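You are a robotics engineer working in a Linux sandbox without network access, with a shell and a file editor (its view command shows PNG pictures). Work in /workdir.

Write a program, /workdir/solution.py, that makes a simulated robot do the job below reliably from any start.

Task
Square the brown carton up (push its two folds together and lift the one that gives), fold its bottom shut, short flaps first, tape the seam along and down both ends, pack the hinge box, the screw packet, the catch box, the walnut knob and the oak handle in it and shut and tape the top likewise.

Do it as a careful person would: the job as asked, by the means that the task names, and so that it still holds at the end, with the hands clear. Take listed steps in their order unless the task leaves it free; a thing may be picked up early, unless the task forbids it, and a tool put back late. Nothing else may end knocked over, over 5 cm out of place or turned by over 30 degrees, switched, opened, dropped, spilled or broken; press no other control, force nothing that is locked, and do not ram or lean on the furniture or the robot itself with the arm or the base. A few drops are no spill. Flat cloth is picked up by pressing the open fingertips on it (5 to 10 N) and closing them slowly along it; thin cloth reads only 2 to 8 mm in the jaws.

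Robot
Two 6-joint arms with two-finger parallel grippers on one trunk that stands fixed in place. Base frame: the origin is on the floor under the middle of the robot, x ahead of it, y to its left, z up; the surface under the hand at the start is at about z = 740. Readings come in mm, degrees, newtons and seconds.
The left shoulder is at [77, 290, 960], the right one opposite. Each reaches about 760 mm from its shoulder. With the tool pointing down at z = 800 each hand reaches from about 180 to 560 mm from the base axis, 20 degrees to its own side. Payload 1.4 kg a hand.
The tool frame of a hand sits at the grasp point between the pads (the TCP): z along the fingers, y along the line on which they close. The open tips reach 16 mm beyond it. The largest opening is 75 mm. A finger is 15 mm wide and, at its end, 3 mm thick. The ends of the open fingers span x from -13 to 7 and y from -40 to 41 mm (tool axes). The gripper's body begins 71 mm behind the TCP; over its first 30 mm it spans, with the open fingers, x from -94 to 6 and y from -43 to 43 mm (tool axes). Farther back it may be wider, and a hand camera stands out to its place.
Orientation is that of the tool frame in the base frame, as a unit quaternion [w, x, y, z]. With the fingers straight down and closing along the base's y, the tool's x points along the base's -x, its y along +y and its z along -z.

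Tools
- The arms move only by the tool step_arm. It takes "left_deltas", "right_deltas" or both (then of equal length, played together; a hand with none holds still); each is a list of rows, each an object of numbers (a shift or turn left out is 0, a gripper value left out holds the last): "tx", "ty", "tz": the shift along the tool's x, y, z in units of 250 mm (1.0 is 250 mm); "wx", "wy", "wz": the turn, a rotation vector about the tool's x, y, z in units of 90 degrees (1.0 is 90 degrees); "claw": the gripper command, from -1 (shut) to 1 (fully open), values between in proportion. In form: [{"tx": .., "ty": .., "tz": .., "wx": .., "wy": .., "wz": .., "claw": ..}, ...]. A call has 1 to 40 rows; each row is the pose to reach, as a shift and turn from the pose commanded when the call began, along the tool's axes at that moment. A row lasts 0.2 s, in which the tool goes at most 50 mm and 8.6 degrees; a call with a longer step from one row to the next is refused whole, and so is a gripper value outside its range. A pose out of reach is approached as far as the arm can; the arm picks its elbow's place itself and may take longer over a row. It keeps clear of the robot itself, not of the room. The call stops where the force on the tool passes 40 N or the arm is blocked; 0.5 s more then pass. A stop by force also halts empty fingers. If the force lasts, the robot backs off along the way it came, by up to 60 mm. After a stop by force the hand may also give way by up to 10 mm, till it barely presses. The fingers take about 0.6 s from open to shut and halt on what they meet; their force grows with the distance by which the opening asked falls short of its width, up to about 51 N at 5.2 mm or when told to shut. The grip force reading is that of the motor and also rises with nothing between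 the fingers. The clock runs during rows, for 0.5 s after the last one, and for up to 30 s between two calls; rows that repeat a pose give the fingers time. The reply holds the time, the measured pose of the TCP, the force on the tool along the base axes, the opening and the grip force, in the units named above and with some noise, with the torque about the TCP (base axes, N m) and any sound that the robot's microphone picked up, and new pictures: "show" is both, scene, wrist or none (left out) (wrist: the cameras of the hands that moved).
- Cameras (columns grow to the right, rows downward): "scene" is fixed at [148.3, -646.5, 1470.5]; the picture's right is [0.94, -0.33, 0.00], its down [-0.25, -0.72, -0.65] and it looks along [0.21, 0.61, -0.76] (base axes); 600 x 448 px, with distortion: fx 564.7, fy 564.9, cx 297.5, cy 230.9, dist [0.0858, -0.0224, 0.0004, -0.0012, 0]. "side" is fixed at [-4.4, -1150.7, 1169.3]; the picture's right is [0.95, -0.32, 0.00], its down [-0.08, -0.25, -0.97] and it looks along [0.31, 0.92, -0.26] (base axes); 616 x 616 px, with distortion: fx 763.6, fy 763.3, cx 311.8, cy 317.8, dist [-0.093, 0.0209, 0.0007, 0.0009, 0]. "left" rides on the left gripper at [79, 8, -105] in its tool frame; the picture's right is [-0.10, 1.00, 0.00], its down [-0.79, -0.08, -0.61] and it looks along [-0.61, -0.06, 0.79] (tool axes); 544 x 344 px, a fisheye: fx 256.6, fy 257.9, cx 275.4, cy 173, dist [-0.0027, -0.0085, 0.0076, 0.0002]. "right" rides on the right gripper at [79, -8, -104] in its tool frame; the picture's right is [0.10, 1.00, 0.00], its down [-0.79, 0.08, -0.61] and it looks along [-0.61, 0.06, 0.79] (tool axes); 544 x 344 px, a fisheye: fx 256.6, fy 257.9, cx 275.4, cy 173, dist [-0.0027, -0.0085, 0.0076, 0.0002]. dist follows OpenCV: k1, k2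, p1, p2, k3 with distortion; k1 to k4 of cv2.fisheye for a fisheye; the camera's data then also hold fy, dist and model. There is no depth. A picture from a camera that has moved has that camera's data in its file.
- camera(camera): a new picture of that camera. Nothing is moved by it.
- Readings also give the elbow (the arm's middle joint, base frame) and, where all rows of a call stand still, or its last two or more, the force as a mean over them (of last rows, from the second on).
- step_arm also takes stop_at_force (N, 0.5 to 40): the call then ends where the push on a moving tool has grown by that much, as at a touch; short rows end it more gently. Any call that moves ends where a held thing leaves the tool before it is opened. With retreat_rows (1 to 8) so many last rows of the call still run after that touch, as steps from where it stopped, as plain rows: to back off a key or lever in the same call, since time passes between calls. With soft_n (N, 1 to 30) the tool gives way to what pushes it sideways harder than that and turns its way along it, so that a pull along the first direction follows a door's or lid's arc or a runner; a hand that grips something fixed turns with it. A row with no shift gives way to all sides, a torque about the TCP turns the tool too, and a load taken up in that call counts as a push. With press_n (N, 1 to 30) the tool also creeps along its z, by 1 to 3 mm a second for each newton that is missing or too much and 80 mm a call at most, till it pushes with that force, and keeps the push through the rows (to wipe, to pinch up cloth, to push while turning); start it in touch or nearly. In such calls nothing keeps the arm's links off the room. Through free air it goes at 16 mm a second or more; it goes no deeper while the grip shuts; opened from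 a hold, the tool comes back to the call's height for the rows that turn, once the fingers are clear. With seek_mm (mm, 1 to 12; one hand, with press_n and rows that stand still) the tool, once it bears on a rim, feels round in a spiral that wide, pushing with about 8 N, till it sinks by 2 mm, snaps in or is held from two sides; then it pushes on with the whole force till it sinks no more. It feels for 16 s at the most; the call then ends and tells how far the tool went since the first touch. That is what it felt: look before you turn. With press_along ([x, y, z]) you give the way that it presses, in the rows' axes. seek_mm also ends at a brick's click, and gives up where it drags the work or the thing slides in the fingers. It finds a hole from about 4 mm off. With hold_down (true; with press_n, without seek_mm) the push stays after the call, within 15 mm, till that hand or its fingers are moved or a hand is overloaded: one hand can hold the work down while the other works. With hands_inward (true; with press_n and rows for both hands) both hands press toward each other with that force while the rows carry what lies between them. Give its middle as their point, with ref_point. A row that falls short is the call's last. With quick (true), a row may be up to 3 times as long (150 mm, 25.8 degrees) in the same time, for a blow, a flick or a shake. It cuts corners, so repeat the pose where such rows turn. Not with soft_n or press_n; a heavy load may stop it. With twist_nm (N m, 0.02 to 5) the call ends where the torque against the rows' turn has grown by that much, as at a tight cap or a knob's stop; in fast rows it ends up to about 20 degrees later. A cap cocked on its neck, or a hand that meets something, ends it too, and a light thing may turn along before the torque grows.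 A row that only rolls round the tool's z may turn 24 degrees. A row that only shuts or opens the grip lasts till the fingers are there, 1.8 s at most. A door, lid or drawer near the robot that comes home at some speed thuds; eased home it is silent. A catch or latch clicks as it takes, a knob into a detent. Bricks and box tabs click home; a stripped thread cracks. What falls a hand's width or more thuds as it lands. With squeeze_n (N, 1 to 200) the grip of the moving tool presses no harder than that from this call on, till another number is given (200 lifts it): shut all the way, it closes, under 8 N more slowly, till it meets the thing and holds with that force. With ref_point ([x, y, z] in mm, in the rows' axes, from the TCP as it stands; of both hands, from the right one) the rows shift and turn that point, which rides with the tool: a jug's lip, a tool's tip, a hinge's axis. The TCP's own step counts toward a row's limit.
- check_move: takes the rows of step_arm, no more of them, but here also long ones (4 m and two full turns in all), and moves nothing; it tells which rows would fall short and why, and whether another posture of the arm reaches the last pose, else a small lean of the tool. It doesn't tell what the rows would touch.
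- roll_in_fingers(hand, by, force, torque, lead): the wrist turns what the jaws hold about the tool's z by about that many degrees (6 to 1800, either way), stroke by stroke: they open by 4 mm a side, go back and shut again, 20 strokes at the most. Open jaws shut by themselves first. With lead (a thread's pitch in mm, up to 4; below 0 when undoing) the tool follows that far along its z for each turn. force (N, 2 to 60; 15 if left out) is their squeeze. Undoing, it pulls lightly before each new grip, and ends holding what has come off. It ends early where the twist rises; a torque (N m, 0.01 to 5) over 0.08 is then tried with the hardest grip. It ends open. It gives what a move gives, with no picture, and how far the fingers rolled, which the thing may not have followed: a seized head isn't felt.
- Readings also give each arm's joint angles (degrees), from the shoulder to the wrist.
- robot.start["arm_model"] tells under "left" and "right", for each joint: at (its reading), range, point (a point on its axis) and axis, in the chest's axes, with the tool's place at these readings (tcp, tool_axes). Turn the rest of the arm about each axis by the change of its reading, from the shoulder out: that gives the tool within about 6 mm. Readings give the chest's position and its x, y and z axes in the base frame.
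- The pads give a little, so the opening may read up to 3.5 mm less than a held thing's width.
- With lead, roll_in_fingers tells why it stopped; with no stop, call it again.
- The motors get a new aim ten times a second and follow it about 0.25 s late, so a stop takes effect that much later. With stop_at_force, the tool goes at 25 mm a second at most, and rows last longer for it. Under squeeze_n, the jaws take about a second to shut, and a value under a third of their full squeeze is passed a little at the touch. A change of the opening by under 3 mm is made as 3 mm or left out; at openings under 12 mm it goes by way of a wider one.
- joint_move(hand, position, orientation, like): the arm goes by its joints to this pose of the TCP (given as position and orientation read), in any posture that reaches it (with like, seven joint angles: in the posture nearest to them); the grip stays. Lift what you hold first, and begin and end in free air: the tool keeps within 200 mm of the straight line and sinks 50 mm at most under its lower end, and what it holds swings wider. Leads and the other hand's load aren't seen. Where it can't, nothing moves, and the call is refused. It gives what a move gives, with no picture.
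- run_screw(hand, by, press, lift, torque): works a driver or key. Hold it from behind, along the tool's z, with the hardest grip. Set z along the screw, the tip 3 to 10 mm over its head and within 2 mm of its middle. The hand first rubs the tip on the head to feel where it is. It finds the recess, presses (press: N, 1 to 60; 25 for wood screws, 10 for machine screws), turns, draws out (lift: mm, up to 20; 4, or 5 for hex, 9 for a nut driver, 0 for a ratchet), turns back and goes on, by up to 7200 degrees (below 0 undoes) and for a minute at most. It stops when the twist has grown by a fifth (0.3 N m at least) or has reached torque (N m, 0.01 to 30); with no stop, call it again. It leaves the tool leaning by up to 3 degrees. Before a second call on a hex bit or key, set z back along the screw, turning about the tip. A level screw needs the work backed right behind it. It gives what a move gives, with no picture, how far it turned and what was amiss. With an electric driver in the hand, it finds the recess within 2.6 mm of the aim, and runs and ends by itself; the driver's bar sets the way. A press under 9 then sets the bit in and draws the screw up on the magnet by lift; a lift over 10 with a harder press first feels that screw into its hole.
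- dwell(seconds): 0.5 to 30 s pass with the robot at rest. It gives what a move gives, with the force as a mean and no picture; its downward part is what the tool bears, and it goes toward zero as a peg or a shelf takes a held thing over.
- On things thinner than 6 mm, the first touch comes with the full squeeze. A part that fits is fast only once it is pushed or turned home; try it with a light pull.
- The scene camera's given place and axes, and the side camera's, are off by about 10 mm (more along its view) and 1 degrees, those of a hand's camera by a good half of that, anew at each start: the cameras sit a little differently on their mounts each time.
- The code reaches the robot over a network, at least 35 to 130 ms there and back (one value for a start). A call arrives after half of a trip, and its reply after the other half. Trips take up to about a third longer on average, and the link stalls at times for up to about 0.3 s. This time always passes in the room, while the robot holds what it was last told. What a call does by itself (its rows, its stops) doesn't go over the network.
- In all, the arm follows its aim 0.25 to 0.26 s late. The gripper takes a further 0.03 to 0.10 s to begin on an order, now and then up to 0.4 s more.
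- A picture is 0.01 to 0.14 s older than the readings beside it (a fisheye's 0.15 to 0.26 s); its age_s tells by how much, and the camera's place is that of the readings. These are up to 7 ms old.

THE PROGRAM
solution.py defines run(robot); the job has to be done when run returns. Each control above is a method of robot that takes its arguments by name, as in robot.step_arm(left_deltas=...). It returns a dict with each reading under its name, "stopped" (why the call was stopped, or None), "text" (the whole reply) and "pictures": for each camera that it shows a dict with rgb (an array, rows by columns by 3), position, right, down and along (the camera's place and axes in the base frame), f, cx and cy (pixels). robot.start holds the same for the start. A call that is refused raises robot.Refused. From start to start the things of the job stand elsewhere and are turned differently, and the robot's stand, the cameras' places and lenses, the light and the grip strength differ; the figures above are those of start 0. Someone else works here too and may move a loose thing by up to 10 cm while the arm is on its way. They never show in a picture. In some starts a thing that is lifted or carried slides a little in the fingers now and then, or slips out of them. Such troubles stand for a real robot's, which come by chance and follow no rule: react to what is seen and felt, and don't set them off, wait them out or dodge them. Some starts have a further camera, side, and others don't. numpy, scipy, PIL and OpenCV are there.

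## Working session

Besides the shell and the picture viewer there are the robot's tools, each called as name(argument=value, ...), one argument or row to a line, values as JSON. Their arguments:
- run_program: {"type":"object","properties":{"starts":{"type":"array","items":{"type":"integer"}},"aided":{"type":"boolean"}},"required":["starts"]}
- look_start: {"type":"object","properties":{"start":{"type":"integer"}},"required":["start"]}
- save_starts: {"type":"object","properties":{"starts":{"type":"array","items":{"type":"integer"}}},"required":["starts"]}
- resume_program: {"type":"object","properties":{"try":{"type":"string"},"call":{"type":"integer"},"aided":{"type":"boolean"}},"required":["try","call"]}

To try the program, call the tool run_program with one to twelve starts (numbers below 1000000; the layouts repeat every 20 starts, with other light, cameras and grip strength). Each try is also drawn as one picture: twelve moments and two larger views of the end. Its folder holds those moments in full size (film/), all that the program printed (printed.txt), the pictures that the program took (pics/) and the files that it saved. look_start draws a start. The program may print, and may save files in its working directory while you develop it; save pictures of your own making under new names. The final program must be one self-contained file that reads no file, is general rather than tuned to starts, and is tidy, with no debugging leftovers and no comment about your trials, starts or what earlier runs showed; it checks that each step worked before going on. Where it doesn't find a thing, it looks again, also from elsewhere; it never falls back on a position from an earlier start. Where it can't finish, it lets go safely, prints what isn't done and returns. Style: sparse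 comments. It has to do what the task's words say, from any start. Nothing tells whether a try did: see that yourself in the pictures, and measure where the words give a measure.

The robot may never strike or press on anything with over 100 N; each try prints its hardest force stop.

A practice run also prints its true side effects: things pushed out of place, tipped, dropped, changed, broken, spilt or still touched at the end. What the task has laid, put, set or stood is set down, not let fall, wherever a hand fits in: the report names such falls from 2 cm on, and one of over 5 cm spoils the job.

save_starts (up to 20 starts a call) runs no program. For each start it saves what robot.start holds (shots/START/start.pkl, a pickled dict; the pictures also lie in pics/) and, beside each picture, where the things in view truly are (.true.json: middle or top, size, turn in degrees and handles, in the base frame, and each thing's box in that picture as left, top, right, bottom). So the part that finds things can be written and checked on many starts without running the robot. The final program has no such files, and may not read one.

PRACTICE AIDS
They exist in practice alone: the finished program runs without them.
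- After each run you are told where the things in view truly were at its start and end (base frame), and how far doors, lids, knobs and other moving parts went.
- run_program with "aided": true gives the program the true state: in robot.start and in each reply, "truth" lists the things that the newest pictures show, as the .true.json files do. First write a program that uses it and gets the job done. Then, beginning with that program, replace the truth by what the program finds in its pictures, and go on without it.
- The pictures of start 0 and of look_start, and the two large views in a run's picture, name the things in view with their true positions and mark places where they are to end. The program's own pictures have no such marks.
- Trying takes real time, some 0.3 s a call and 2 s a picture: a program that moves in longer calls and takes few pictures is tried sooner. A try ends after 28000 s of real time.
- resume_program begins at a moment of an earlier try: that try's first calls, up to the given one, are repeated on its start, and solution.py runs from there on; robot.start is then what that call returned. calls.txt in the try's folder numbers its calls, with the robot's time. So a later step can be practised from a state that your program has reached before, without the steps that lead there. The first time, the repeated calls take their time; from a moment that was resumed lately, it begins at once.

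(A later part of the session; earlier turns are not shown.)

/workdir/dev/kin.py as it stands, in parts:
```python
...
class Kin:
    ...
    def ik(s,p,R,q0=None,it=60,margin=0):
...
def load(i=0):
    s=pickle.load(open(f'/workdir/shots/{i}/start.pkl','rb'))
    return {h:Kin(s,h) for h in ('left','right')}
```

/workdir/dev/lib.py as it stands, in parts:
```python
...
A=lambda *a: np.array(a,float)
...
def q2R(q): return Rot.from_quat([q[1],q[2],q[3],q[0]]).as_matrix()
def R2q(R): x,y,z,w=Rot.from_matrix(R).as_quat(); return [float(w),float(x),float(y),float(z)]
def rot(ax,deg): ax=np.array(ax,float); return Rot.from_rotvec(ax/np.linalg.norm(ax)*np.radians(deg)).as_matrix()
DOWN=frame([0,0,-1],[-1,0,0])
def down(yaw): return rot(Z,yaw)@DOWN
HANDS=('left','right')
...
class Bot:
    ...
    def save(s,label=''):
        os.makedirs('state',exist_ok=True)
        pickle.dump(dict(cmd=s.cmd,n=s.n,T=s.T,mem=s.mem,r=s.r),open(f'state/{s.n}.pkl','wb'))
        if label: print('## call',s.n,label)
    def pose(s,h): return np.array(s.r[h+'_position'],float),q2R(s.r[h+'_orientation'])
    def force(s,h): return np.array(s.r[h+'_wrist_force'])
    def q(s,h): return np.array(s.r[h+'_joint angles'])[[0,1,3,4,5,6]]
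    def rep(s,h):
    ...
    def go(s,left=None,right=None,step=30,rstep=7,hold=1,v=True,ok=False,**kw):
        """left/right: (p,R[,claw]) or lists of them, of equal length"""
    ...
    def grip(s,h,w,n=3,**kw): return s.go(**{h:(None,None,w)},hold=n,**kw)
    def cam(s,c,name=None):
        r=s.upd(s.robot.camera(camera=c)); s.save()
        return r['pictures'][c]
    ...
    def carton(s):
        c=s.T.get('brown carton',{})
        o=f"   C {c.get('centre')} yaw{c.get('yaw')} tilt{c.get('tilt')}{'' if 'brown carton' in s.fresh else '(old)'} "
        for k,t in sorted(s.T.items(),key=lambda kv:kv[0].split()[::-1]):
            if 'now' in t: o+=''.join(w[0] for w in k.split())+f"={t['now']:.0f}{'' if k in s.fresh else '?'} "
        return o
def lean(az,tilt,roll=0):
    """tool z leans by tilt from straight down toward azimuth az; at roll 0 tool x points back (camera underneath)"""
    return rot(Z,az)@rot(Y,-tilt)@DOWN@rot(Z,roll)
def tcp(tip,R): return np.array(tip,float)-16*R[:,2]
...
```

resume_program(
  try="019_start1",
  call=69,
  aided=true,
)

```text
start 1: the program ran to its end; ended at 115 s after 17 calls; force stops 0; side effects: none; picture: runs/022_start1/film.png
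truly, at the start (base frame, mm): brown carton middle [423.0, -116.0, 742.0], turned -93.0 degrees; hinge box middle [612.0, 183.0, 761.0], turned -51.0 degrees; brown carton inside top [381.0, -114.0, 808.0], turned -93.0 degrees; screw packet middle [549.0, 113.0, 763.0], turned -40.0 degrees; catch box middle [477.0, 187.0, 759.0], turned -47.0 degrees; walnut knob middle [535.0, 262.0, 765.0], turned -135.0 degrees; oak handle middle [441.0, 288.0, 760.0], turned -129.0 degrees; brown carton front bottom flap middle [342.0, -112.0, 742.0], turned to 0.0 degrees (shut 90.0, open 0.0); brown carton left bottom flap middle [347.0, -82.0, 748.0], turned to 0.0 degrees (shut 90.0, open 0.0); brown carton back bottom flap middle [335.0, -241.0, 750.0], turned to 0.0 degrees (shut 90.0, open 0.0); brown carton left wall middle [424.0, -86.0, 748.0], turned to 2.0 degrees (shut 90.0, open 0.0); brown carton back wall middle [417.0, -245.0, 750.0], turned to 178.0 degrees (shut 90.0, open 0.0); brown carton right bottom flap middle [338.0, -272.0, 744.0], turned to -0.0 degrees (shut 90.0, open 0.0); brown carton right wall middle [415.0, -276.0, 744.0], turned to 2.0 degrees (shut 90.0, open 0.0); brown carton left top flap middle [502.0, -89.0, 748.0], turned to 0.0 degrees (shut 90.0, open 0.0); brown carton front top flap middle [504.0, -120.0, 742.0], turned to 0.0 degrees (shut 90.0, open 0.0)
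truly, at the end (base frame, mm): brown carton middle [408.0, -92.0, 854.0], turned -59.0 degrees; screw packet middle [549.0, 113.0, 763.0], turned -40.0 degrees; catch box middle [477.0, 187.0, 759.0], turned -47.0 degrees; walnut knob middle [535.0, 262.0, 765.0], turned -135.0 degrees; oak handle middle [441.0, 288.0, 760.0], turned -129.0 degrees; brown carton front bottom flap middle [409.0, -92.0, 935.0], turned to 1.4 degrees (shut 90.0, open 0.0); brown carton left bottom flap middle [422.0, 12.0, 931.0], turned to 0.5 degrees (shut 90.0, open 0.0); brown carton right bottom flap middle [520.0, -154.0, 931.0], turned to 0.7 degrees (shut 90.0, open 0.0); brown carton back bottom flap middle [536.0, -49.0, 935.0], turned to -3.2 degrees (shut 90.0, open 0.0); brown carton left wall middle [422.0, 12.0, 854.0], turned to 77.0 degrees (shut 90.0, open 0.0); brown carton right wall middle [521.0, -155.0, 854.0], turned to 77.0 degrees (shut 90.0, open 0.0); brown carton front top flap middle [407.0, -92.0, 773.0], turned to -1.0 degrees (shut 90.0, open 0.0); brown carton back wall middle [535.0, -50.0, 854.0], turned to 103.0 degrees (shut 90.0, open 0.0); brown carton left top flap middle [423.0, 12.0, 777.0], turned to 1.1 degrees (shut 90.0, open 0.0); brown carton right top flap middle [521.0, -155.0, 777.0], turned to 0.0 degrees (shut 90.0, open 0.0); brown carton back top flap middle [534.0, -51.0, 773.0], turned to 1.7 degrees (shut 90.0, open 0.0)
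truly, parts that move: brown carton front bottom flap turns from 90 (shut) to 0 (open) degrees: 0 at the start, 0 to 8.9 on the way, 1.4 at the end; brown carton left bottom flap turns from 90 (shut) to 0 (open) degrees: 0 at the start, 0 to 1.5 on the way, 0.5 at the end; brown carton back bottom flap turns from 90 (shut) to 0 (open) degrees: 0 at the start, -3.2 to 0 on the way, -3.2 at the end; brown carton left wall turns from 90 (shut) to 0 (open) degrees: 2 at the start, 2 to 77.3 on the way, 77 at the end; brown carton back wall turns from 90 (shut) to 0 (open) degrees: 178 at the start, 102.7 to 178 on the way, 103 at the end; brown carton right bottom flap turns from 90 (shut) to 0 (open) degrees: -0 at the start, -0 to 0.7 on the way, 0.7 at the end; brown carton right wall turns from 90 (shut) to 0 (open) degrees: 2 at the start, 2 to 77.3 on the way, 77 at the end; brown carton left top flap turns from 90 (shut) to 0 (open) degrees: 0 at the start, 0 to 1.1 on the way, 1.1 at the end
70 go l p[365.6  66.3 959.1] e[-2.6 -1.5  1.6] er[-0.3  0.4 -0.3] F[-0.6  0.5  0.4] o0.0 g28.4 q[ 21   4 119  22  60  46] | r p[ 356.3 -199.5  954.3] e[-3.   0.9 -3.2] er[-0.3 -0.7  0.5] F[-1.5  0.7  0.5] o0.0 g35.4 q[ -4   1 121  38  49  18] 
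71 go l p[364.1  12.7 949.1] e[-2.2 -0.5  0.4] er[-0.1  0.6  0. ] F[-0.1  0.7  0.9] o0.0 g28.1 q[ 29   9 116  16  65  53] | r p[ 358.4 -145.8  946.8] e[-2.8 -0.  -1.9] er[-0.3 -0.7  0.5] F[-0.4  0.7 -0.5] o0.0 g35.0 q[  7   0 124  28  53  30] 
(0, 20, 40)    C [354.0, -94.0, 854.0] yaw-68.0 tilt90 bbf=-3 fbf=1 lbf=2 rbf=1 btf=0 ftf=1 ltf=1 rtf=0 bw=109 lw=71 rw=71 
73 go l p[363.4  -8.7 911.2] e[-2.1 -1.5  2.1] er[-0.2  0.6  0. ] F[0.1 0.  1.3] o0.0 g27.9 q[ 32  14 119   7  67  56] | r p[ 360.5 -126.   908. ] e[-1.4 -0.6 -1.1] er[-0.3 -1.1  0.5] F[-0.8 -0.5  1.4] o0.0 g34.6 q[ 11   5 130  15  55  34] 
(60, 80, 95)    C [378.0, -115.0, 854.0] yaw-56.0 tilt90 bbf=-3 fbf=2 lbf=2 rbf=1 btf=0? ftf=1 ltf=1 rtf=0 bw=108 lw=72 rw=72 
## call 74 both95
75 go l p[ 339.1  149.2 1000.9] e[-0.9 -0.8  0.9] er[-0.   0.7  0.4] F[ 0.7 -1.3 -0.2] o0.0 g28.0 q[  6  -7 118  42  53  31] | r p[ 361.5 -123.   909.7] e[-1.8 -0.6 -2. ] er[-0.1 -0.8  0.6] F[-2.8 -1.   0.6] o0.0 g35.7 q[ 16   8 117  33  68  35] 
left off    C [386.0, -108.0, 854.0] yaw-53.0 tilt90 bbf=-3 fbf=2 lbf=2 rbf=1 btf=0? ftf=1 ltf=1 rtf=0 bw=110 lw=70 rw=70 
77 go r p[ 363.4 -129.   901.6] e[-0.7  0.3 -1.5] er[-0.1 -1.1  0.6] F[-1.5 -2.1  3.4] o0.0 g35.1 q[ 19  13 110  42  76  35] 
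110    C [398.0, -98.0, 854.0] yaw-53.0 tilt90 bbf=-3 fbf=2 lbf=1 rbf=1 btf=0? ftf=-0 ltf=1 rtf=0 bw=110 lw=70 rw=70 
79 go r p[ 369.  -129.7  895.9] e[5.1 3.5 2.5] er[ 0.5 -2.8  0.8] F[-1.1  0.6  7.3] o0.0 g34.5 q[ 18  13 112  38  76  34] 
125    C [399.0, -97.0, 854.0] yaw-53.0 tilt90 bbf=-3 fbf=6 lbf=1 rbf=1 btf=2 ftf=-1 ltf=1 rtf=0 bw=110 lw=70 rw=70 
81 go r p[ 376.7 -131.2  891. ] e[13.   8.3  6. ] er[ 1.9 -5.   1.8] F[-2.6  1.7 10.8] o0.0 g34.9 q[ 17  14 113  35  74  32] 
140    C [407.0, -94.0, 855.0] yaw-58.0 tilt90 bbf=-3 fbf=9 lbf=0 rbf=1 btf=2? ftf=-1 ltf=1 rtf=0 bw=104 lw=76 rw=76 
84 go r p[ 359.5 -124.5  996.7] e[-3.8 -0.5 -3.8] er[-0.4 -0.5  0.3] F[-0.1  0.5 -0.4] o0.0 g35.3 q[ 16   4 102  53  68  35] 
off    C [408.0, -92.0, 854.0] yaw-59.0 tilt90 bbf=-3 fbf=1 lbf=0 rbf=1 btf=2 ftf=-1 ltf=1 rtf=0 bw=103 lw=77 rw=77
```

```bash
cd /workdir; cat > solution.py <<'E'
import sys; sys.path.insert(0,'/workdir/dev')
from lib import *
@guard
def run(robot):
    b=Bot(robot,('019_start1',65))
    yaw=-92; u=rot(Z,yaw)@X; v=np.cross(Z,u)
    piv={'left':A(392,30,898),'right':A(385,-164,898)}
    n=u
    def at(h,a,r,l,off=-15):
        s=1 if h=='left' else -1; t=np.radians(a)
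        R=lean(-65*s,l,-80*s)
        p=piv[h]+off*np.cross(Z,n)+r*(np.sin(t)*s*n+np.cos(t)*Z)+4*(np.sin(t)*Z-np.cos(t)*s*n)
        return (tcp(p,R),R,0)
    b.go(right=[at('right',-40,100,45),at('right',-25,55,45)])
    for seq in ((0,20,40),(60,80,95)):
        b.go(right=[at('right',a,48,45) for a in seq],step=10)
        b.cam('side'); print(seq,b.carton())
    b.save('r95')
    for a in (110,125,140):
        b.go(right=at('right',a,40,30),step=8); b.cam('side'); print(a,b.carton())
    b.cam('scene')
    b.go(right=[at('right',90,40,30),at('right',-30,100,40)],step=10)
    b.cam('side'); print('off',b.carton()); b.cam('scene'); b.cam('right')
E
```

```text
(no output)
```

resume_program(
  try="019_start1",
  call=65,
  aided=true,
)

```text
start 1: the program ran to its end; ended at 105 s after 16 calls; force stops 0; side effects: fit carton back bottom is still touched; picture: runs/023_start1/film.png
truly, at the start (base frame, mm): brown carton middle [423.0, -116.0, 742.0], turned -93.0 degrees; hinge box middle [612.0, 183.0, 761.0], turned -51.0 degrees; brown carton inside top [381.0, -114.0, 808.0], turned -93.0 degrees; screw packet middle [549.0, 113.0, 763.0], turned -40.0 degrees; catch box middle [477.0, 187.0, 759.0], turned -47.0 degrees; walnut knob middle [535.0, 262.0, 765.0], turned -135.0 degrees; oak handle middle [441.0, 288.0, 760.0], turned -129.0 degrees; brown carton front bottom flap middle [342.0, -112.0, 742.0], turned to 0.0 degrees (shut 90.0, open 0.0); brown carton left bottom flap middle [347.0, -82.0, 748.0], turned to 0.0 degrees (shut 90.0, open 0.0); brown carton back bottom flap middle [335.0, -241.0, 750.0], turned to 0.0 degrees (shut 90.0, open 0.0); brown carton left wall middle [424.0, -86.0, 748.0], turned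 to 2.0 degrees (shut 90.0, open 0.0); brown carton back wall middle [417.0, -245.0, 750.0], turned to 178.0 degrees (shut 90.0, open 0.0); brown carton right bottom flap middle [338.0, -272.0, 744.0], turned to -0.0 degrees (shut 90.0, open 0.0); brown carton right wall middle [415.0, -276.0, 744.0], turned to 2.0 degrees (shut 90.0, open 0.0); brown carton left top flap middle [502.0, -89.0, 748.0], turned to 0.0 degrees (shut 90.0, open 0.0); brown carton front top flap middle [504.0, -120.0, 742.0], turned to 0.0 degrees (shut 90.0, open 0.0)
truly, at the end (base frame, mm): brown carton middle [338.0, -28.0, 854.0], turned -91.0 degrees; hinge box middle [612.0, 183.0, 761.0], turned -51.0 degrees; brown carton inside top [405.0, -30.0, 896.0], turned -91.0 degrees; screw packet middle [549.0, 113.0, 763.0], turned -40.0 degrees; catch box middle [477.0, 187.0, 759.0], turned -47.0 degrees; walnut knob middle [535.0, 262.0, 765.0], turned -135.0 degrees; oak handle middle [441.0, 288.0, 760.0], turned -129.0 degrees; brown carton back bottom flap middle [458.0, -82.0, 935.0], turned to 3.6 degrees (shut 90.0, open 0.0); brown carton right bottom flap middle [397.0, -152.0, 931.0], turned to 0.7 degrees (shut 90.0, open 0.0); brown carton back wall middle [460.0, -82.0, 854.0], turned to 113.5 degrees (shut 90.0, open 0.0); brown carton front bottom flap middle [339.0, -28.0, 935.0], turned to 1.2 degrees (shut 90.0, open 0.0); brown carton left bottom flap middle [402.0, 41.0, 931.0], turned to 0.0 degrees (shut 90.0, open 0.0); brown carton right wall middle [397.0, -152.0, 854.0], turned to 66.5 degrees (shut 90.0, open 0.0); brown carton left wall middle [402.0, 41.0, 854.0], turned to 66.5 degrees (shut 90.0, open 0.0); brown carton back top flap middle [458.0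, -82.0, 773.0], turned to 4.2 degrees (shut 90.0, open 0.0); brown carton right top flap middle [396.0, -153.0, 777.0], turned to -1.5 degrees (shut 90.0, open 0.0)
truly, parts that move: brown carton front bottom flap turns from 90 (shut) to 0 (open) degrees: 0 at the start, 0 to 1.2 on the way, 1.2 at the end; brown carton left bottom flap turns from 90 (shut) to 0 (open) degrees: 0 at the start, 0 to 0 on the way, 0 at the end; brown carton back bottom flap turns from 90 (shut) to 0 (open) degrees: 0 at the start, -19.8 to 3.6 on the way, 3.6 at the end; brown carton left wall turns from 90 (shut) to 0 (open) degrees: 2 at the start, 2 to 88.3 on the way, 66.5 at the end; brown carton back wall turns from 90 (shut) to 0 (open) degrees: 178 at the start, 91.7 to 178 on the way, 113.5 at the end; brown carton right bottom flap turns from 90 (shut) to 0 (open) degrees: -0 at the start, -0.1 to 1.5 on the way, 0.7 at the end; brown carton right wall turns from 90 (shut) to 0 (open) degrees: 2 at the start, 2 to 88.3 on the way, 66.5 at the end; brown carton left top flap turns from 90 (shut) to 0 (open) degrees: 0 at the start, 0 to 1.1 on the way, 1.1 at the end
66 go r p[ 361.6 -201.9  954.6] e[-2.7 -1.3 -2.9] er[-0.2 -0.4  0.4] F[ 2.8 -0.9  0.6] o0.0 g34.6 q[ -4   2 119  39  49  18] 
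67 go r p[ 361.5 -147.2  943.9] e[-4.7 -1.2 -4.8] er[-0.7 -0.1  0.5] F[-0.7 -2.1  0.8] o0.0 g35.0 q[  7   2 123  28  53  30] 
(0, 20, 40)    C [336.0, -22.0, 854.0] yaw-92.0 tilt90 bbf=3 fbf=1 lbf=0 rbf=2 btf=0 ftf=2? ltf=1? rtf=0 bw=116 lw=64 rw=64 
69 go r p[ 361.1 -127.9  905.9] e[-5.8 -2.3 -3.2] er[-0.6  0.4  0.5] F[-0.5 -2.3  1. ] o0.0 g35.2 q[ 10   6 128  17  55  34] 
(60, 80, 95)    C [349.0, -2.0, 854.0] yaw-92.0 tilt90 bbf=3 fbf=1 lbf=0 rbf=1 btf=0 ftf=2? ltf=1? rtf=0 bw=127 lw=53 rw=53 
## call 70 r95
71 go r p[ 366.4 -130.3  904.2] e[-1.6  1.5  2.3] er[ 1.  -1.2  0.7] F[-4.5 -4.   5.1] o0.0 g35.0 q[ 14  10 118  31  66  33] 
110    C [356.0, 3.0, 854.0] yaw-91.0 tilt90 bbf=3 fbf=1 lbf=0 rbf=1 btf=3 ftf=2? ltf=1? rtf=0 bw=130 lw=50 rw=50 
73 go r p[ 371.2 -132.1  897.5] e[3.3 3.6 5.3] er[ 1.5 -2.5  1.3] F[-5.  -1.7 11.3] o0.0 g35.6 q[ 14  10 119  29  66  32] 
125    C [364.0, 9.0, 854.0] yaw-91.0 tilt90 bbf=3 fbf=1 lbf=0 rbf=0 btf=4 ftf=2? ltf=1? rtf=-1 bw=134 lw=46 rw=46 
75 go r p[ 372.2 -137.7  889.3] e[4.6 4.3 5.5] er[ 1.4 -2.9  1.4] F[-4.7 -1.8 10.2] o0.0 g35.3 q[ 13  11 120  27  66  31] 
140    C [368.0, 10.0, 854.0] yaw-91.0 tilt90 bbf=4 fbf=1 lbf=0 rbf=-0 btf=6 ftf=2? ltf=1? rtf=-2 bw=135 lw=45 rw=45 
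78 go r p[ 361.2 -225.1  991.3] e[-2.6  1.1 -3.6] er[-0.6 -0.5  0.1] F[ 0.   0.8 -0.7] o0.0 g35.3 q[ -6   2 108  55  53  13] 
off    C [338.0, -28.0, 854.0] yaw-91.0 tilt90 bbf=4 fbf=1 lbf=0 rbf=1 btf=4 ftf=2? ltf=1? rtf=-2 bw=114 lw=66 rw=66
```

```bash
cd /workdir; cat > solution.py <<'E'
import sys; sys.path.insert(0,'/workdir/dev')
from lib import *
@guard
def run(robot):
    b=Bot(robot,('019_start1',69))
    yaw=-92; u=rot(Z,yaw)@X; v=np.cross(Z,u)
    C=A(324,-51,902)
    RL=rot(Z,yaw+90)@rot(X,-35)@DOWN@rot(Z,90)
    g=C-45*u+50*Z
    b.go(left=[(g+60*Z,RL,50),(g,RL,50)]); b.grip('left',0,squeeze_n=30)
    b.go(left=(g-5*Z,RL)); b.cam('side'); print(b.carton()); b.save('held')
    def at(a,r,l,off=24):
        t=np.radians(a); R=lean(85,l,90)
        p=C+(94.5+4)*u-4*Z+off*v+r*(-np.sin(t)*u+np.cos(t)*Z)+4*(np.sin(t)*Z+np.cos(t)*u)
        return (tcp(p,R),R,0)
    b.go(right=[at(-40,100,45),at(-25,55,45)])
    for seq in ((0,20),(40,),(60,),(80,95)):
        b.go(right=[at(a,50,45) for a in seq],step=10)
        b.cam('side'); print(seq,b.carton())
    b.save('r95')
    for a in (110,125,140):
        b.go(right=at(a,42,30),step=8); b.cam('side'); print(a,b.carton())
    b.cam('scene')
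    b.go(right=[at(90,40,30),at(-30,100,40)],step=10)
    b.cam('side'); print('off',b.carton()); b.cam('scene'); b.cam('right')
E
```

```text
(no output)
```

resume_program(
  try="019_start1",
  call=69,
  aided=true,
)

```text
start 1: the program ran to its end; ended at 118 s after 24 calls; force stops 0; side effects: fit carton front bottom is still touched; picture: runs/024_start1/film.png
truly, at the start (base frame, mm): brown carton middle [423.0, -116.0, 742.0], turned -93.0 degrees; hinge box middle [612.0, 183.0, 761.0], turned -51.0 degrees; brown carton inside top [381.0, -114.0, 808.0], turned -93.0 degrees; screw packet middle [549.0, 113.0, 763.0], turned -40.0 degrees; catch box middle [477.0, 187.0, 759.0], turned -47.0 degrees; walnut knob middle [535.0, 262.0, 765.0], turned -135.0 degrees; oak handle middle [441.0, 288.0, 760.0], turned -129.0 degrees; brown carton front bottom flap middle [342.0, -112.0, 742.0], turned to 0.0 degrees (shut 90.0, open 0.0); brown carton left bottom flap middle [347.0, -82.0, 748.0], turned to 0.0 degrees (shut 90.0, open 0.0); brown carton back bottom flap middle [335.0, -241.0, 750.0], turned to 0.0 degrees (shut 90.0, open 0.0); brown carton left wall middle [424.0, -86.0, 748.0], turned to 2.0 degrees (shut 90.0, open 0.0); brown carton back wall middle [417.0, -245.0, 750.0], turned to 178.0 degrees (shut 90.0, open 0.0); brown carton right bottom flap middle [338.0, -272.0, 744.0], turned to -0.0 degrees (shut 90.0, open 0.0); brown carton right wall middle [415.0, -276.0, 744.0], turned to 2.0 degrees (shut 90.0, open 0.0); brown carton left top flap middle [502.0, -89.0, 748.0], turned to 0.0 degrees (shut 90.0, open 0.0); brown carton front top flap middle [504.0, -120.0, 742.0], turned to 0.0 degrees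 (shut 90.0, open 0.0)
truly, at the end (base frame, mm): brown carton middle [330.0, -51.0, 854.0], turned -93.0 degrees; brown carton inside top [397.0, -55.0, 896.0], turned -93.0 degrees; screw packet middle [549.0, 113.0, 763.0], turned -40.0 degrees; brown carton front bottom flap middle [328.0, -51.0, 935.0], turned to -3.0 degrees (shut 90.0, open 0.0); brown carton left bottom flap middle [403.0, 38.0, 931.0], turned to 0.0 degrees (shut 90.0, open 0.0); brown carton left wall middle [403.0, 38.0, 854.0], turned to 87.0 degrees (shut 90.0, open 0.0); brown carton right bottom flap middle [394.0, -125.0, 912.0], turned to 66.3 degrees (shut 90.0, open 0.0); brown carton back bottom flap middle [465.0, -66.0, 935.0], turned to -3.2 degrees (shut 90.0, open 0.0); brown carton right wall middle [391.0, -155.0, 854.0], turned to 87.0 degrees (shut 90.0, open 0.0); brown carton back wall middle [463.0, -65.0, 854.0], turned to 93.0 degrees (shut 90.0, open 0.0); brown carton front top flap middle [330.0, -51.0, 773.0], turned to 0.1 degrees (shut 90.0, open 0.0); brown carton left top flap middle [403.0, 38.0, 777.0], turned to 1.1 degrees (shut 90.0, open 0.0); brown carton back top flap middle [463.0, -65.0, 773.0], turned to 0.2 degrees (shut 90.0, open 0.0); brown carton right top flap middle [391.0, -155.0, 777.0], turned to 0.0 degrees (shut 90.0, open 0.0); fittings board middle [515.0, 214.0, 744.0], turned -135.0 degrees; blue tape gun middle [438.0, -567.0, 769.0], turned 22.0 degrees
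truly, parts that move: brown carton front bottom flap turns from 90 (shut) to 0 (open) degrees: 0 at the start, -3 to 1.2 on the way, -3 at the end; brown carton left bottom flap turns from 90 (shut) to 0 (open) degrees: 0 at the start, 0 to 0 on the way, 0 at the end; brown carton back bottom flap turns from 90 (shut) to 0 (open) degrees: 0 at the start, -3.2 to 0 on the way, -3.2 at the end; brown carton left wall turns from 90 (shut) to 0 (open) degrees: 2 at the start, 2 to 89.1 on the way, 87 at the end; brown carton back wall turns from 90 (shut) to 0 (open) degrees: 178 at the start, 90.9 to 178 on the way, 93 at the end; brown carton right bottom flap turns from 90 (shut) to 0 (open) degrees: -0 at the start, -0 to 126.6 on the way, 66.3 at the end; brown carton right wall turns from 90 (shut) to 0 (open) degrees: 2 at the start, 2 to 89.1 on the way, 87 at the end; brown carton left top flap turns from 90 (shut) to 0 (open) degrees: 0 at the start, 0 to 1.1 on the way, 1.1 at the end
 q[ 43  14  97  44  64 -43] 
71 go l p[322.8  -8.7 953.6] e[-2.8 -2.7  1.6] er[-0.3  0.6  0.4] F[-0.3  1.4 -0.3] o2.7 g30.1 q[ 43  14  98  44  64 -43] 
72 go l p[325.6  -9.3 952.4] e[ 0.  -3.3  5.4] er[-0.7  0.1  0.4] F[1.1 0.3 7.1] o2.7 g30.8 q[ 43  14  98  43  64 -43] 
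   C [329.0, -51.0, 854.0] yaw-94.0 tilt90 bbf=-3 fbf=-3 lbf=0 rbf=-0 btf=0 ftf=0 ltf=1 rtf=0 bw=102 lw=78 rw=78 
## call 73 held
74 go r p[ 341.7 -190.2  954.7] e[-0.9 -1.8 -2.8] er[-0.7 -0.6  0.6] F[ 2.1 -1.3 -0.3] o0.0 g35.0 q[ -2  11 110  56  46   4] 
75 go r p[ 338.8 -152.2  953. ] e[-5.2 -4.  -4.7] er[-1.7 -0.2  0.7] F[ 1.3 -4.3  0.8] o0.0 g34.6 q[  6   9 112  50  48  14] 
(0, 20)    C [330.0, -51.0, 854.0] yaw-93.0 tilt90 bbf=-3 fbf=-3 lbf=0 rbf=11 btf=0 ftf=0 ltf=1 rtf=0 bw=91 lw=89 rw=89 
77 go r p[ 340.5 -138.5  944.2] e[-4.1 -6.  -6. ] er[-2.3 -0.9  0.5] F[-2.9 -4.9  3.3] o0.0 g35.3 q[  8   9 114  45  49  17] 
(40,)    C [330.0, -51.0, 854.0] yaw-93.0 tilt90 bbf=-3 fbf=-3 lbf=0 rbf=34 btf=0 ftf=0 ltf=1 rtf=0 bw=91 lw=89 rw=89 
79 go r p[ 341.7 -124.3  932.6] e[-3.3 -4.  -5.2] er[-1.7 -0.6  0.3] F[ 1.1 -3.6  3.6] o0.0 g35.0 q[ 10  10 115  40  49  20] 
(60,)    C [330.0, -51.0, 854.0] yaw-93.0 tilt90 bbf=-3 fbf=-3 lbf=0 rbf=60 btf=0 ftf=0 ltf=1 rtf=0 bw=91 lw=89 rw=89 
81 go r p[ 342.8 -110.2  908.6] e[-2.5  1.2 -0.3] er[ 0.6 -0.6  0.4] F[-0.6 -0.8  3.7] o0.0 g35.2 q[ 12  13 119  31  47  23] 
(80, 95)    C [330.0, -51.0, 854.0] yaw-93.0 tilt90 bbf=-3 fbf=-3 lbf=0 rbf=94 btf=0 ftf=0 ltf=1 rtf=0 bw=91 lw=89 rw=89 
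## call 82 r95
83 go r p[ 343.5 -111.1  903.1] e[-1.8  6.3  1.8] er[ 2.4 -0.7  0.3] F[-2.2  0.4  1.9] o0.0 g35.2 q[ 17  14 113  39  60  25] 
110    C [330.0, -51.0, 854.0] yaw-93.0 tilt90 bbf=-3 fbf=-3 lbf=0 rbf=102 btf=0 ftf=0 ltf=1 rtf=0 bw=91 lw=89 rw=89 
85 go r p[ 344.2 -114.9  893.6] e[-0.9  6.7  2.6] er[ 2.3 -0.9  0. ] F[-0.5  2.6  3.4] o0.0 g34.6 q[ 16  15 115  37  60  25] 
125    C [330.0, -51.0, 854.0] yaw-93.0 tilt90 bbf=-3 fbf=-3 lbf=0 rbf=114 btf=0 ftf=0 ltf=1 rtf=0 bw=93 lw=87 rw=87 
87 go r p[ 344.1 -121.3  884.9] e[-0.8  6.9  2.6] er[ 2.3 -0.8  0.1] F[0.3 2.6 2.5] o0.0 g35.3 q[ 15  15 116  36  60  23] 
140    C [330.0, -51.0, 854.0] yaw-93.0 tilt90 bbf=-3 fbf=-3 lbf=0 rbf=127 btf=0 ftf=0 ltf=1 rtf=0 bw=93 lw=87 rw=87 
90 go r p[ 339.2 -214.1  992.4] e[-2.6 -0.1 -2.5] er[-0.6 -0.7  0.2] F[-2.7  1.  -1.7] o0.0 g34.8 q[ -4   9 101  69  50   1] 
off    C [330.0, -51.0, 854.0] yaw-93.0 tilt90 bbf=-3 fbf=-3 lbf=0 rbf=66 btf=0 ftf=0 ltf=1 rtf=0 bw=93 lw=87 rw=87
```

```bash
cd /workdir; cat > solution.py <<'E'
import sys; sys.path.insert(0,'/workdir/dev')
from lib import *
@guard
def run(robot):
    b=Bot(robot,('024_start1',88))
    yaw=-92; u=rot(Z,yaw)@X; v=np.cross(Z,u)
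    C=A(324,-51,902)
    def at(a,r,l,off=24):
        t=np.radians(a); R=lean(85,l,90)
        p=C+(94.5+4)*u-4*Z+off*v+r*(-np.sin(t)*u+np.cos(t)*Z)+4*(np.sin(t)*Z+np.cos(t)*u)
        return (tcp(p,R),R,0)
    for a,r in ((155,45),(170,48),(185,50)):
        b.go(right=at(a,r,15,34),step=8); b.cam('side'); print(a,b.carton())
    b.go(right=[at(140,40,15,34),at(90,40,15,34),at(20,90,25,44)],step=10,v=0)
    b.cam('side'); print('off',b.carton()); b.save('off')
    H=A(462,-100,902)
    def lf(a,r):
        t=np.radians(a); R=lean(85,25,90)
        p=H+r*(-np.sin(t)*v+np.cos(t)*Z)+10*(np.sin(t)*Z+np.cos(t)*v)
        return (tcp(p,R),R,0)
    b.go(right=[lf(-15,90),lf(-20,50)],v=0)
    for a in (10,25,40,60,90):
        b.go(right=lf(a,45),step=8); b.cam('side'); print(a,b.carton())
    b.cam('right')
E
```

```text
(no output)
```

resume_program(
  try="024_start1",
  call=88,
  aided=true,
)

```text
start 1: the program ran to its end; ended at 121 s after 8 calls; force stops 0; side effects: fit carton front bottom is still touched; picture: runs/025_start1/film.png
truly, at the start (base frame, mm): brown carton middle [423.0, -116.0, 742.0], turned -93.0 degrees; hinge box middle [612.0, 183.0, 761.0], turned -51.0 degrees; brown carton inside top [381.0, -114.0, 808.0], turned -93.0 degrees; screw packet middle [549.0, 113.0, 763.0], turned -40.0 degrees; catch box middle [477.0, 187.0, 759.0], turned -47.0 degrees; walnut knob middle [535.0, 262.0, 765.0], turned -135.0 degrees; oak handle middle [441.0, 288.0, 760.0], turned -129.0 degrees; brown carton front bottom flap middle [342.0, -112.0, 742.0], turned to 0.0 degrees (shut 90.0, open 0.0); brown carton left bottom flap middle [347.0, -82.0, 748.0], turned to 0.0 degrees (shut 90.0, open 0.0); brown carton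 back bottom flap middle [335.0, -241.0, 750.0], turned to 0.0 degrees (shut 90.0, open 0.0); brown carton left wall middle [424.0, -86.0, 748.0], turned to 2.0 degrees (shut 90.0, open 0.0); brown carton back wall middle [417.0, -245.0, 750.0], turned to 178.0 degrees (shut 90.0, open 0.0); brown carton right bottom flap middle [338.0, -272.0, 744.0], turned to -0.0 degrees (shut 90.0, open 0.0); brown carton right wall middle [415.0, -276.0, 744.0], turned to 2.0 degrees (shut 90.0, open 0.0); brown carton left top flap middle [502.0, -89.0, 748.0], turned to 0.0 degrees (shut 90.0, open 0.0); brown carton front top flap middle [504.0, -120.0, 742.0], turned to 0.0 degrees (shut 90.0, open 0.0)
truly, at the end (base frame, mm): brown carton middle [331.0, -57.0, 854.0], turned -94.0 degrees; hinge box middle [612.0, 183.0, 761.0], turned -51.0 degrees; brown carton inside top [397.0, -62.0, 897.0], turned -94.0 degrees; screw packet middle [549.0, 113.0, 763.0], turned -40.0 degrees; brown carton front bottom flap middle [328.0, -57.0, 936.0], turned to -3.0 degrees (shut 90.0, open 0.0); brown carton left bottom flap middle [403.0, 31.0, 933.0], turned to 0.0 degrees (shut 90.0, open 0.0); brown carton right bottom flap middle [393.0, -129.0, 903.0], turned to 82.0 degrees (shut 90.0, open 0.0); brown carton left wall middle [404.0, 31.0, 855.0], turned to 87.0 degrees (shut 90.0, open 0.0); brown carton back bottom flap middle [464.0, -74.0, 937.0], turned to -3.2 degrees (shut 90.0, open 0.0); brown carton right wall middle [390.0, -162.0, 854.0], turned to 87.0 degrees (shut 90.0, open 0.0); brown carton back wall middle [463.0, -73.0, 855.0], turned to 93.0 degrees (shut 90.0, open 0.0); brown carton front top flap middle [331.0, -57.0, 773.0], turned to -0.5 degrees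 (shut 90.0, open 0.0); brown carton left top flap middle [405.0, 31.0, 778.0], turned to 1.1 degrees (shut 90.0, open 0.0); brown carton right top flap middle [390.0, -162.0, 777.0], turned to 0.0 degrees (shut 90.0, open 0.0); brown carton back top flap middle [464.0, -73.0, 774.0], turned to 0.2 degrees (shut 90.0, open 0.0); fittings board middle [515.0, 214.0, 744.0], turned -135.0 degrees
truly, parts that move: brown carton front bottom flap turns from 90 (shut) to 0 (open) degrees: 0 at the start, -3.7 to 1.2 on the way, -3 at the end; brown carton left bottom flap turns from 90 (shut) to 0 (open) degrees: 0 at the start, 0 to 0 on the way, 0 at the end; brown carton back bottom flap turns from 90 (shut) to 0 (open) degrees: 0 at the start, -3.2 to 0 on the way, -3.2 at the end; brown carton left wall turns from 90 (shut) to 0 (open) degrees: 2 at the start, 2 to 89.1 on the way, 87 at the end; brown carton back wall turns from 90 (shut) to 0 (open) degrees: 178 at the start, 90.9 to 178 on the way, 93 at the end; brown carton right bottom flap turns from 90 (shut) to 0 (open) degrees: -0 at the start, -0 to 145.7 on the way, 82 at the end; brown carton right wall turns from 90 (shut) to 0 (open) degrees: 2 at the start, 2 to 89.1 on the way, 87 at the end; brown carton left top flap turns from 90 (shut) to 0 (open) degrees: 0 at the start, 0 to 1.1 on the way, 1.1 at the end
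89 go r p[ 351.7 -124.3  875.6] e[-3.3  7.8  1.2] er[ 2.4 -0.   0. ] F[-0.6  1.8  2.6] o0.0 g34.5 q[ 20  20 107  46  74  26] 
155    C [331.0, -51.0, 854.0] yaw-93.0 tilt90 bbf=-3 fbf=-3 lbf=0 rbf=140 btf=0 ftf=-0 ltf=1 rtf=0 bw=95 lw=85 rw=85 
91 go r p[ 352.8 -128.9  871.8] e[-1.8 13.6  4.9] er[ 3.7  0.2 -0.4] F[1.2 5.3 9.1] o0.0 g34.9 q[ 19  20 108  44  73  26] 
170    C [331.0, -51.0, 854.0] yaw-93.0 tilt90 bbf=-3 fbf=-3 lbf=0 rbf=146 btf=0 ftf=-0 ltf=1 rtf=0 bw=95 lw=85 rw=85 
93 go r p[ 353.1 -132.6  872.5] e[-1.1 22.5  9.2] er[ 6.3  0.4 -1.6] F[ 0.3  8.5 10.7] o0.0 g34.9 q[ 17  20 109  43  70  25] 
185    C [332.0, -55.0, 855.0] yaw-94.0 tilt90 bbf=-3 fbf=-4 lbf=0 rbf=143 btf=0 ftf=-0 ltf=1 rtf=0 bw=95 lw=85 rw=85 
off    C [331.0, -57.0, 854.0] yaw-94.0 tilt90 bbf=-3 fbf=-3 lbf=0 rbf=82 btf=0 ftf=-0 ltf=1 rtf=0 bw=93 lw=87 rw=87 
## call 96 off
INFEASIBLE right -12.4 [(3, array([14, 46, 39, 86, 66, 21]))] [14 50 41 80 66 21] [ 487.9 -107.7  960.1]
ABORT
```

```bash
cd /workdir; cat > solution.py <<'E'
import sys; sys.path.insert(0,'/workdir/dev')
from lib import *
@guard
def run(robot):
    b=Bot(robot,('024_start1',91))
    b.go(right=(A(300,-300,1000),None),v=0)
    R0=down(-2+90-180); g=A(328,-30,953)
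    b.grip('left',40,v=0); b.go(left=[(None,R0),(g,R0)],v=0); b.grip('left',0,v=0)
    R1=rot(Z,-88)@R0
    b.go(left=[(g+10*Z,R0),(A(410,25,960),R1),(A(410,25,948),R1)],step=15)
    b.cam('side'); print(b.carton()); b.save('radial')
    H=A(*b.T['back bottom flap']['pivot']); print(H)
    def lf(a,r):
        t=np.radians(a); R=lean(70,45,90)
        p=H+r*(np.sin(t)*Y+np.cos(t)*Z)+6*(np.sin(t)*Z-np.cos(t)*Y)
        return (tcp(p,R),R,0)
    b.go(right=[lf(-40,90),lf(-20,50)],v=0)
    for a in (10,25,40,60,90):
        b.go(right=lf(a,50),step=8); b.cam('side'); print(a,b.carton())
    b.cam('right')
    b.go(right=lf(-30,90),step=8); b.cam('side'); print(b.carton())
E
```

```text
(no output)
```

resume_program(
  try="024_start1",
  call=91,
  aided=true,
)

```text
start 1: the program ran to its end; ended at 117 s after 0 calls; force stops 0; side effects: fit carton front bottom is still touched; picture: runs/026_start1/film.png
truly, at the start (base frame, mm): brown carton middle [423.0, -116.0, 742.0], turned -93.0 degrees; hinge box middle [612.0, 183.0, 761.0], turned -51.0 degrees; brown carton inside top [381.0, -114.0, 808.0], turned -93.0 degrees; screw packet middle [549.0, 113.0, 763.0], turned -40.0 degrees; catch box middle [477.0, 187.0, 759.0], turned -47.0 degrees; walnut knob middle [535.0, 262.0, 765.0], turned -135.0 degrees; oak handle middle [441.0, 288.0, 760.0], turned -129.0 degrees; brown carton front bottom flap middle [342.0, -112.0, 742.0], turned to 0.0 degrees (shut 90.0, open 0.0); brown carton left bottom flap middle [347.0, -82.0, 748.0], turned to 0.0 degrees (shut 90.0, open 0.0); brown carton back bottom flap middle [335.0, -241.0, 750.0], turned to 0.0 degrees (shut 90.0, open 0.0); brown carton left wall middle [424.0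, -86.0, 748.0], turned to 2.0 degrees (shut 90.0, open 0.0); brown carton back wall middle [417.0, -245.0, 750.0], turned to 178.0 degrees (shut 90.0, open 0.0); brown carton right bottom flap middle [338.0, -272.0, 744.0], turned to -0.0 degrees (shut 90.0, open 0.0); brown carton right wall middle [415.0, -276.0, 744.0], turned to 2.0 degrees (shut 90.0, open 0.0); brown carton left top flap middle [502.0, -89.0, 748.0], turned to 0.0 degrees (shut 90.0, open 0.0); brown carton front top flap middle [504.0, -120.0, 742.0], turned to 0.0 degrees (shut 90.0, open 0.0)
truly, at the end (base frame, mm): brown carton middle [330.0, -51.0, 854.0], turned -93.0 degrees; brown carton front bottom flap middle [328.0, -51.0, 935.0], turned to -3.0 degrees (shut 90.0, open 0.0); brown carton left bottom flap middle [403.0, 38.0, 931.0], turned to 0.0 degrees (shut 90.0, open 0.0); brown carton left wall middle [403.0, 38.0, 854.0], turned to 87.0 degrees (shut 90.0, open 0.0); brown carton right bottom flap middle [394.0, -125.0, 912.0], turned to 66.3 degrees (shut 90.0, open 0.0); brown carton back bottom flap middle [465.0, -66.0, 935.0], turned to -3.2 degrees (shut 90.0, open 0.0); brown carton right wall middle [391.0, -155.0, 854.0], turned to 87.0 degrees (shut 90.0, open 0.0); brown carton back wall middle [463.0, -65.0, 854.0], turned to 93.0 degrees (shut 90.0, open 0.0); brown carton front top flap middle [330.0, -51.0, 773.0], turned to 0.1 degrees (shut 90.0, open 0.0); brown carton left top flap middle [403.0, 38.0, 777.0], turned to 1.1 degrees (shut 90.0, open 0.0); brown carton back top flap middle [463.0, -65.0, 773.0], turned to 0.2 degrees (shut 90.0, open 0.0); brown carton right top flap middle [391.0, -155.0, 777.0], turned to 0.0 degrees (shut 90.0, open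 0.0); fittings board middle [515.0, 214.0, 744.0], turned -135.0 degrees; blue tape gun middle [438.0, -567.0, 769.0], turned 22.0 degrees; carton leaflet middle [742.0, -228.0, 873.0], turned -83.0 degrees
truly, parts that move: brown carton front bottom flap turns from 90 (shut) to 0 (open) degrees: 0 at the start, -3 to 0 on the way, -3 at the end; brown carton left bottom flap turns from 90 (shut) to 0 (open) degrees: 0 at the start, 0 to 0 on the way, 0 at the end; brown carton back bottom flap turns from 90 (shut) to 0 (open) degrees: 0 at the start, -3.2 to 0 on the way, -3.2 at the end; brown carton left wall turns from 90 (shut) to 0 (open) degrees: 2 at the start, 2 to 87 on the way, 87 at the end; brown carton back wall turns from 90 (shut) to 0 (open) degrees: 178 at the start, 93 to 178 on the way, 93 at the end; brown carton right bottom flap turns from 90 (shut) to 0 (open) degrees: -0 at the start, -0 to 126.6 on the way, 66.3 at the end; brown carton right wall turns from 90 (shut) to 0 (open) degrees: 2 at the start, 2 to 87 on the way, 87 at the end; brown carton left top flap turns from 90 (shut) to 0 (open) degrees: 0 at the start, 0 to 1.1 on the way, 1.1 at the end
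INFEASIBLE right 3.0 [(3, array([-22,   9, 100,  85,  52, -22]))] [-22   9 100  85  52 -22] [ 300. -300. 1000.]
ABORT
```

```bash
cd /workdir; cat > dev/dry.py <<'E'
import sys,os,pickle; sys.path[:0]=['/workdir/dev','/workdir']
import lib; from lib import *
os.makedirs('/tmp/dry',exist_ok=True); os.chdir('/tmp/dry')
class Fake:
    def __init__(s,i=1):
        import json
        s.start=pickle.load(open(f'/workdir/shots/{i}/start.pkl','rb'))
        import glob
        s.start['truth']=[t for f in glob.glob(f'/workdir/shots/{i}/pics/*.true.json') for t in json.load(open(f))['things']]
        s.b=None
    def rep(s): return dict(stopped=None,text='',pictures={c:None for c in('left','right','side','scene')},clock=0)
    def put(s,r,h,p,R,q=None):
        q,e=s.b.kin[h].ik(p,R,s.b.q(h) if q is None else q)
        r[h+'_position']=list(p); r[h+'_orientation']=R2q(R); r[h+'_joint angles']=list(np.insert(q,2,0))
    def step_arm(s,left_deltas=None,right_deltas=None,**kw):
        r=s.rep()
        for h,rows in zip(HANDS,(left_deltas,right_deltas)):
            if not rows: continue
            p0,R0=s.b.cmd[h]; q=s.b.q(h)
            for w in rows:
                p=p0+R0@A(w['tx'],w['ty'],w['tz'])*250; R=R0@Rot.from_rotvec(A(w['wx'],w['wy'],w['wz'])*np.pi/2).as_matrix()
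                q,e=s.b.kin[h].ik(p,R,q)
            s.put(r,h,p,R,q)
        return r
    def joint_move(s,hand,position,orientation,like=None):
        r=s.rep(); s.put(r,hand,np.array(position),q2R(orientation),None if like is None else np.array(like)[[0,1,3,4,5,6]]); return r
    def camera(s,camera): return s.rep()
    def dwell(s,seconds): return s.rep()
f=Fake(int(sys.argv[1]) if len(sys.argv)>1 else 1)
old=Bot.__init__
def init(s,robot,resume=None):
    if resume: robot.start.pop('truth',None)
    s.fresh=set(); old(s,robot,resume); f.b=s
Bot.__init__=init; Bot.carton=lambda s:''; Bot.rep=lambda s,h:f"{h[0]} {s.pose(h)[0].round()} q{s.q(h).round().astype(int)}"
import solution; solution.run(f)
E
sed -i 's/b.go(right=(A(300,-300,1000),None),v=0)/b.go(right=(A(300,-300,970),None),v=0)/' solution.py; python dev/dry.py
```

```text
92 go r [ 300. -300.  970.] q[-22  10 105  78  52 -22] 
93 go l [326.  -6. 947.] q[ 43  14  99  42  64 -44] 
INFEASIBLE left 0.0 [(5, array([ 55,  47,  45,  88,  90, -37]))] [ 55  47  45  88  90 -37] [328. -30. 953.]
ABORT
```

```bash
cd /workdir; python - <<'E'
import sys; sys.path.insert(0,'/workdir/dev')
from lib import *
k=load(0)['left']
print(k.pt,k.ax,k.at,k.tcp,k.R)
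for roll in (0,90):
  print('roll',roll,' r:',list(range(250,701,50)))
  for z in (760,800,850,900,950,1000,1050,1100):
    row=[]
    for r in range(250,701,50):
        ok=[]
        for l in range(-40,100,5):
            q,e=k.ik(A(60+r,300,z),lean(0,l,roll),A(0,30,90,40,90,0),margin=4.5)
            if e<1: ok.append(l)
        row.append(f'{ok[0]:3d}..{ok[-1]:<3d}' if ok else '   --   ')
    print(z,' '.join(row))
E
```

```text
[[  60.   299.8  919.3]
 [  77.   289.3  960.2]
 [ 142.   249.5 1213. ]
 [ 356.3  118.  1193.6]
 [ 390.5   97.1 1119.9]
 [ 356.9  117.5 1084.3]] [[ 0.   0.  -1. ]
 [ 0.5  0.9  0. ]
 [ 0.5  0.9  0. ]
 [ 0.5  0.9  0. ]
 [ 0.9 -0.5  0. ]
 [-0.   0.   1. ]] [31.5 16.8 91.4 71.5 89.7 31.4] [313.4 116.5 953.2] [[-1.  0.  0.]
 [ 0.  1. -0.]
 [-0. -0. -1.]]
roll 0  r: [250, 300, 350, 400, 450, 500, 550, 600, 650, 700]
760 -40..40  -35..55  -25..60  -15..65   -5..70    5..75   15..80   30..90   40..95   55..95 
800 -40..40  -35..55  -25..65  -15..70   -5..75    5..80   15..85   30..90   40..95   55..95 
850 -35..50  -25..60  -20..70  -10..75    0..80   10..85   20..90   30..95   45..95   55..95 
900 -25..60  -20..65  -10..75   -5..80    5..85   15..90   25..90   35..95   45..95   60..95 
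950 -15..70  -10..75   -5..85    0..90   10..90   20..95   30..95   40..95   50..95   60..95 
1000   0..85    0..85    5..95   10..95   15..95   25..95   35..95   45..95   55..95   65..95 
1050  10..95   10..95   15..95   20..95   25..95   30..95   40..95   50..95   60..95   70..95 
1100  25..95   25..95   25..95   25..95   30..95   40..95   50..95   55..95   65..95   80..95 
roll 90  r: [250, 300, 350, 400, 450, 500, 550, 600, 650, 700]
760 -40..30  -40..50  -30..55  -25..60  -15..65   -5..70    5..80   20..85   30..95   45..95 
800 -40..35  -35..45  -30..60  -20..65  -10..70   -5..75    5..80   20..90   30..95   45..95 
850 -35..40  -30..50  -20..65  -15..70  -10..75    0..80   10..85   20..90   35..95   45..95 
900 -25..50  -20..55  -15..70  -10..75   -5..80    5..85   15..90   25..95   35..95   50..95 
950 -15..60  -10..65   -5..75    0..85    5..85   10..90   20..95   30..95   40..95   55..95 
1000   0..75    0..75    0..85    5..90   10..90   15..95   25..95   35..95   45..95   55..95 
1050  10..85   10..85   10..95   15..95   20..95   25..95   30..95   40..95   50..95   65..95 
1100  20..95   20..95   20..95   20..95   25..95   30..95   40..95   45..95   55..95   70..95 
```

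```bash
cd /workdir; cat > solution.py <<'E'
import sys; sys.path.insert(0,'/workdir/dev')
from lib import *
@guard
def run(robot):
    b=Bot(robot,('024_start1',91))
    b.go(right=(A(300,-300,970),None),v=0)
    g,R0=b.cmd['left']
    R1=rot(Z,-38)@R0
    b.go(left=[(g+10*Z,R0),(A(335,10,958),R1),(A(335,10,946),R1)],step=15)
    b.cam('side'); print(b.carton()); b.save('diag')
    H=A(*b.T['back bottom flap']['pivot']); print(H)
    if H[1]>-70: H=A(410,-110,902)
    n=rot(Z,140)@X
    def lf(a,r):
        t=np.radians(a); R=lean(70,45,90)
        p=H+r*(np.sin(t)*n+np.cos(t)*Z)+6*(np.sin(t)*Z-np.cos(t)*n)
        return (tcp(p,R),R,0)
    b.go(right=[lf(-50,80),lf(-20,50)],v=0)
    for a in (10,25,40,60,90):
        b.go(right=lf(a,50),step=8); b.cam('side'); print(a,b.carton())
    b.cam('right')
    b.go(right=lf(-30,80),step=8); b.cam('side'); print(b.carton())
E
python dev/dry.py
```

```text
92 go r [ 300. -300.  970.] q[-22  10 105  78  52 -22] 
93 go l [335.  10. 946.] q[ 38  29  77  75  55 -92] 

## call 94 diag
[463. -66. 902.]
95 go r [ 424. -135.  958.] q[  6  16 103  36  51  35] 
96 go r [ 404. -119.  964.] q[  9  12 108  34  52  38] 
10 
98 go r [ 394. -111.  961.] q[ 11  10 111  32  53  40] 
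25 
100 go r [ 385. -103.  955.] q[ 12   9 114  29  53  42] 
40 
102 go r [375. -95. 944.] q[ 14   8 118  25  54  44] 
60 
104 go r [368. -88. 919.] q[ 16   9 123  18  55  45] 
90 
107 go r [ 441. -150.  980.] q[ 4 19 95 44 50 32] 
```

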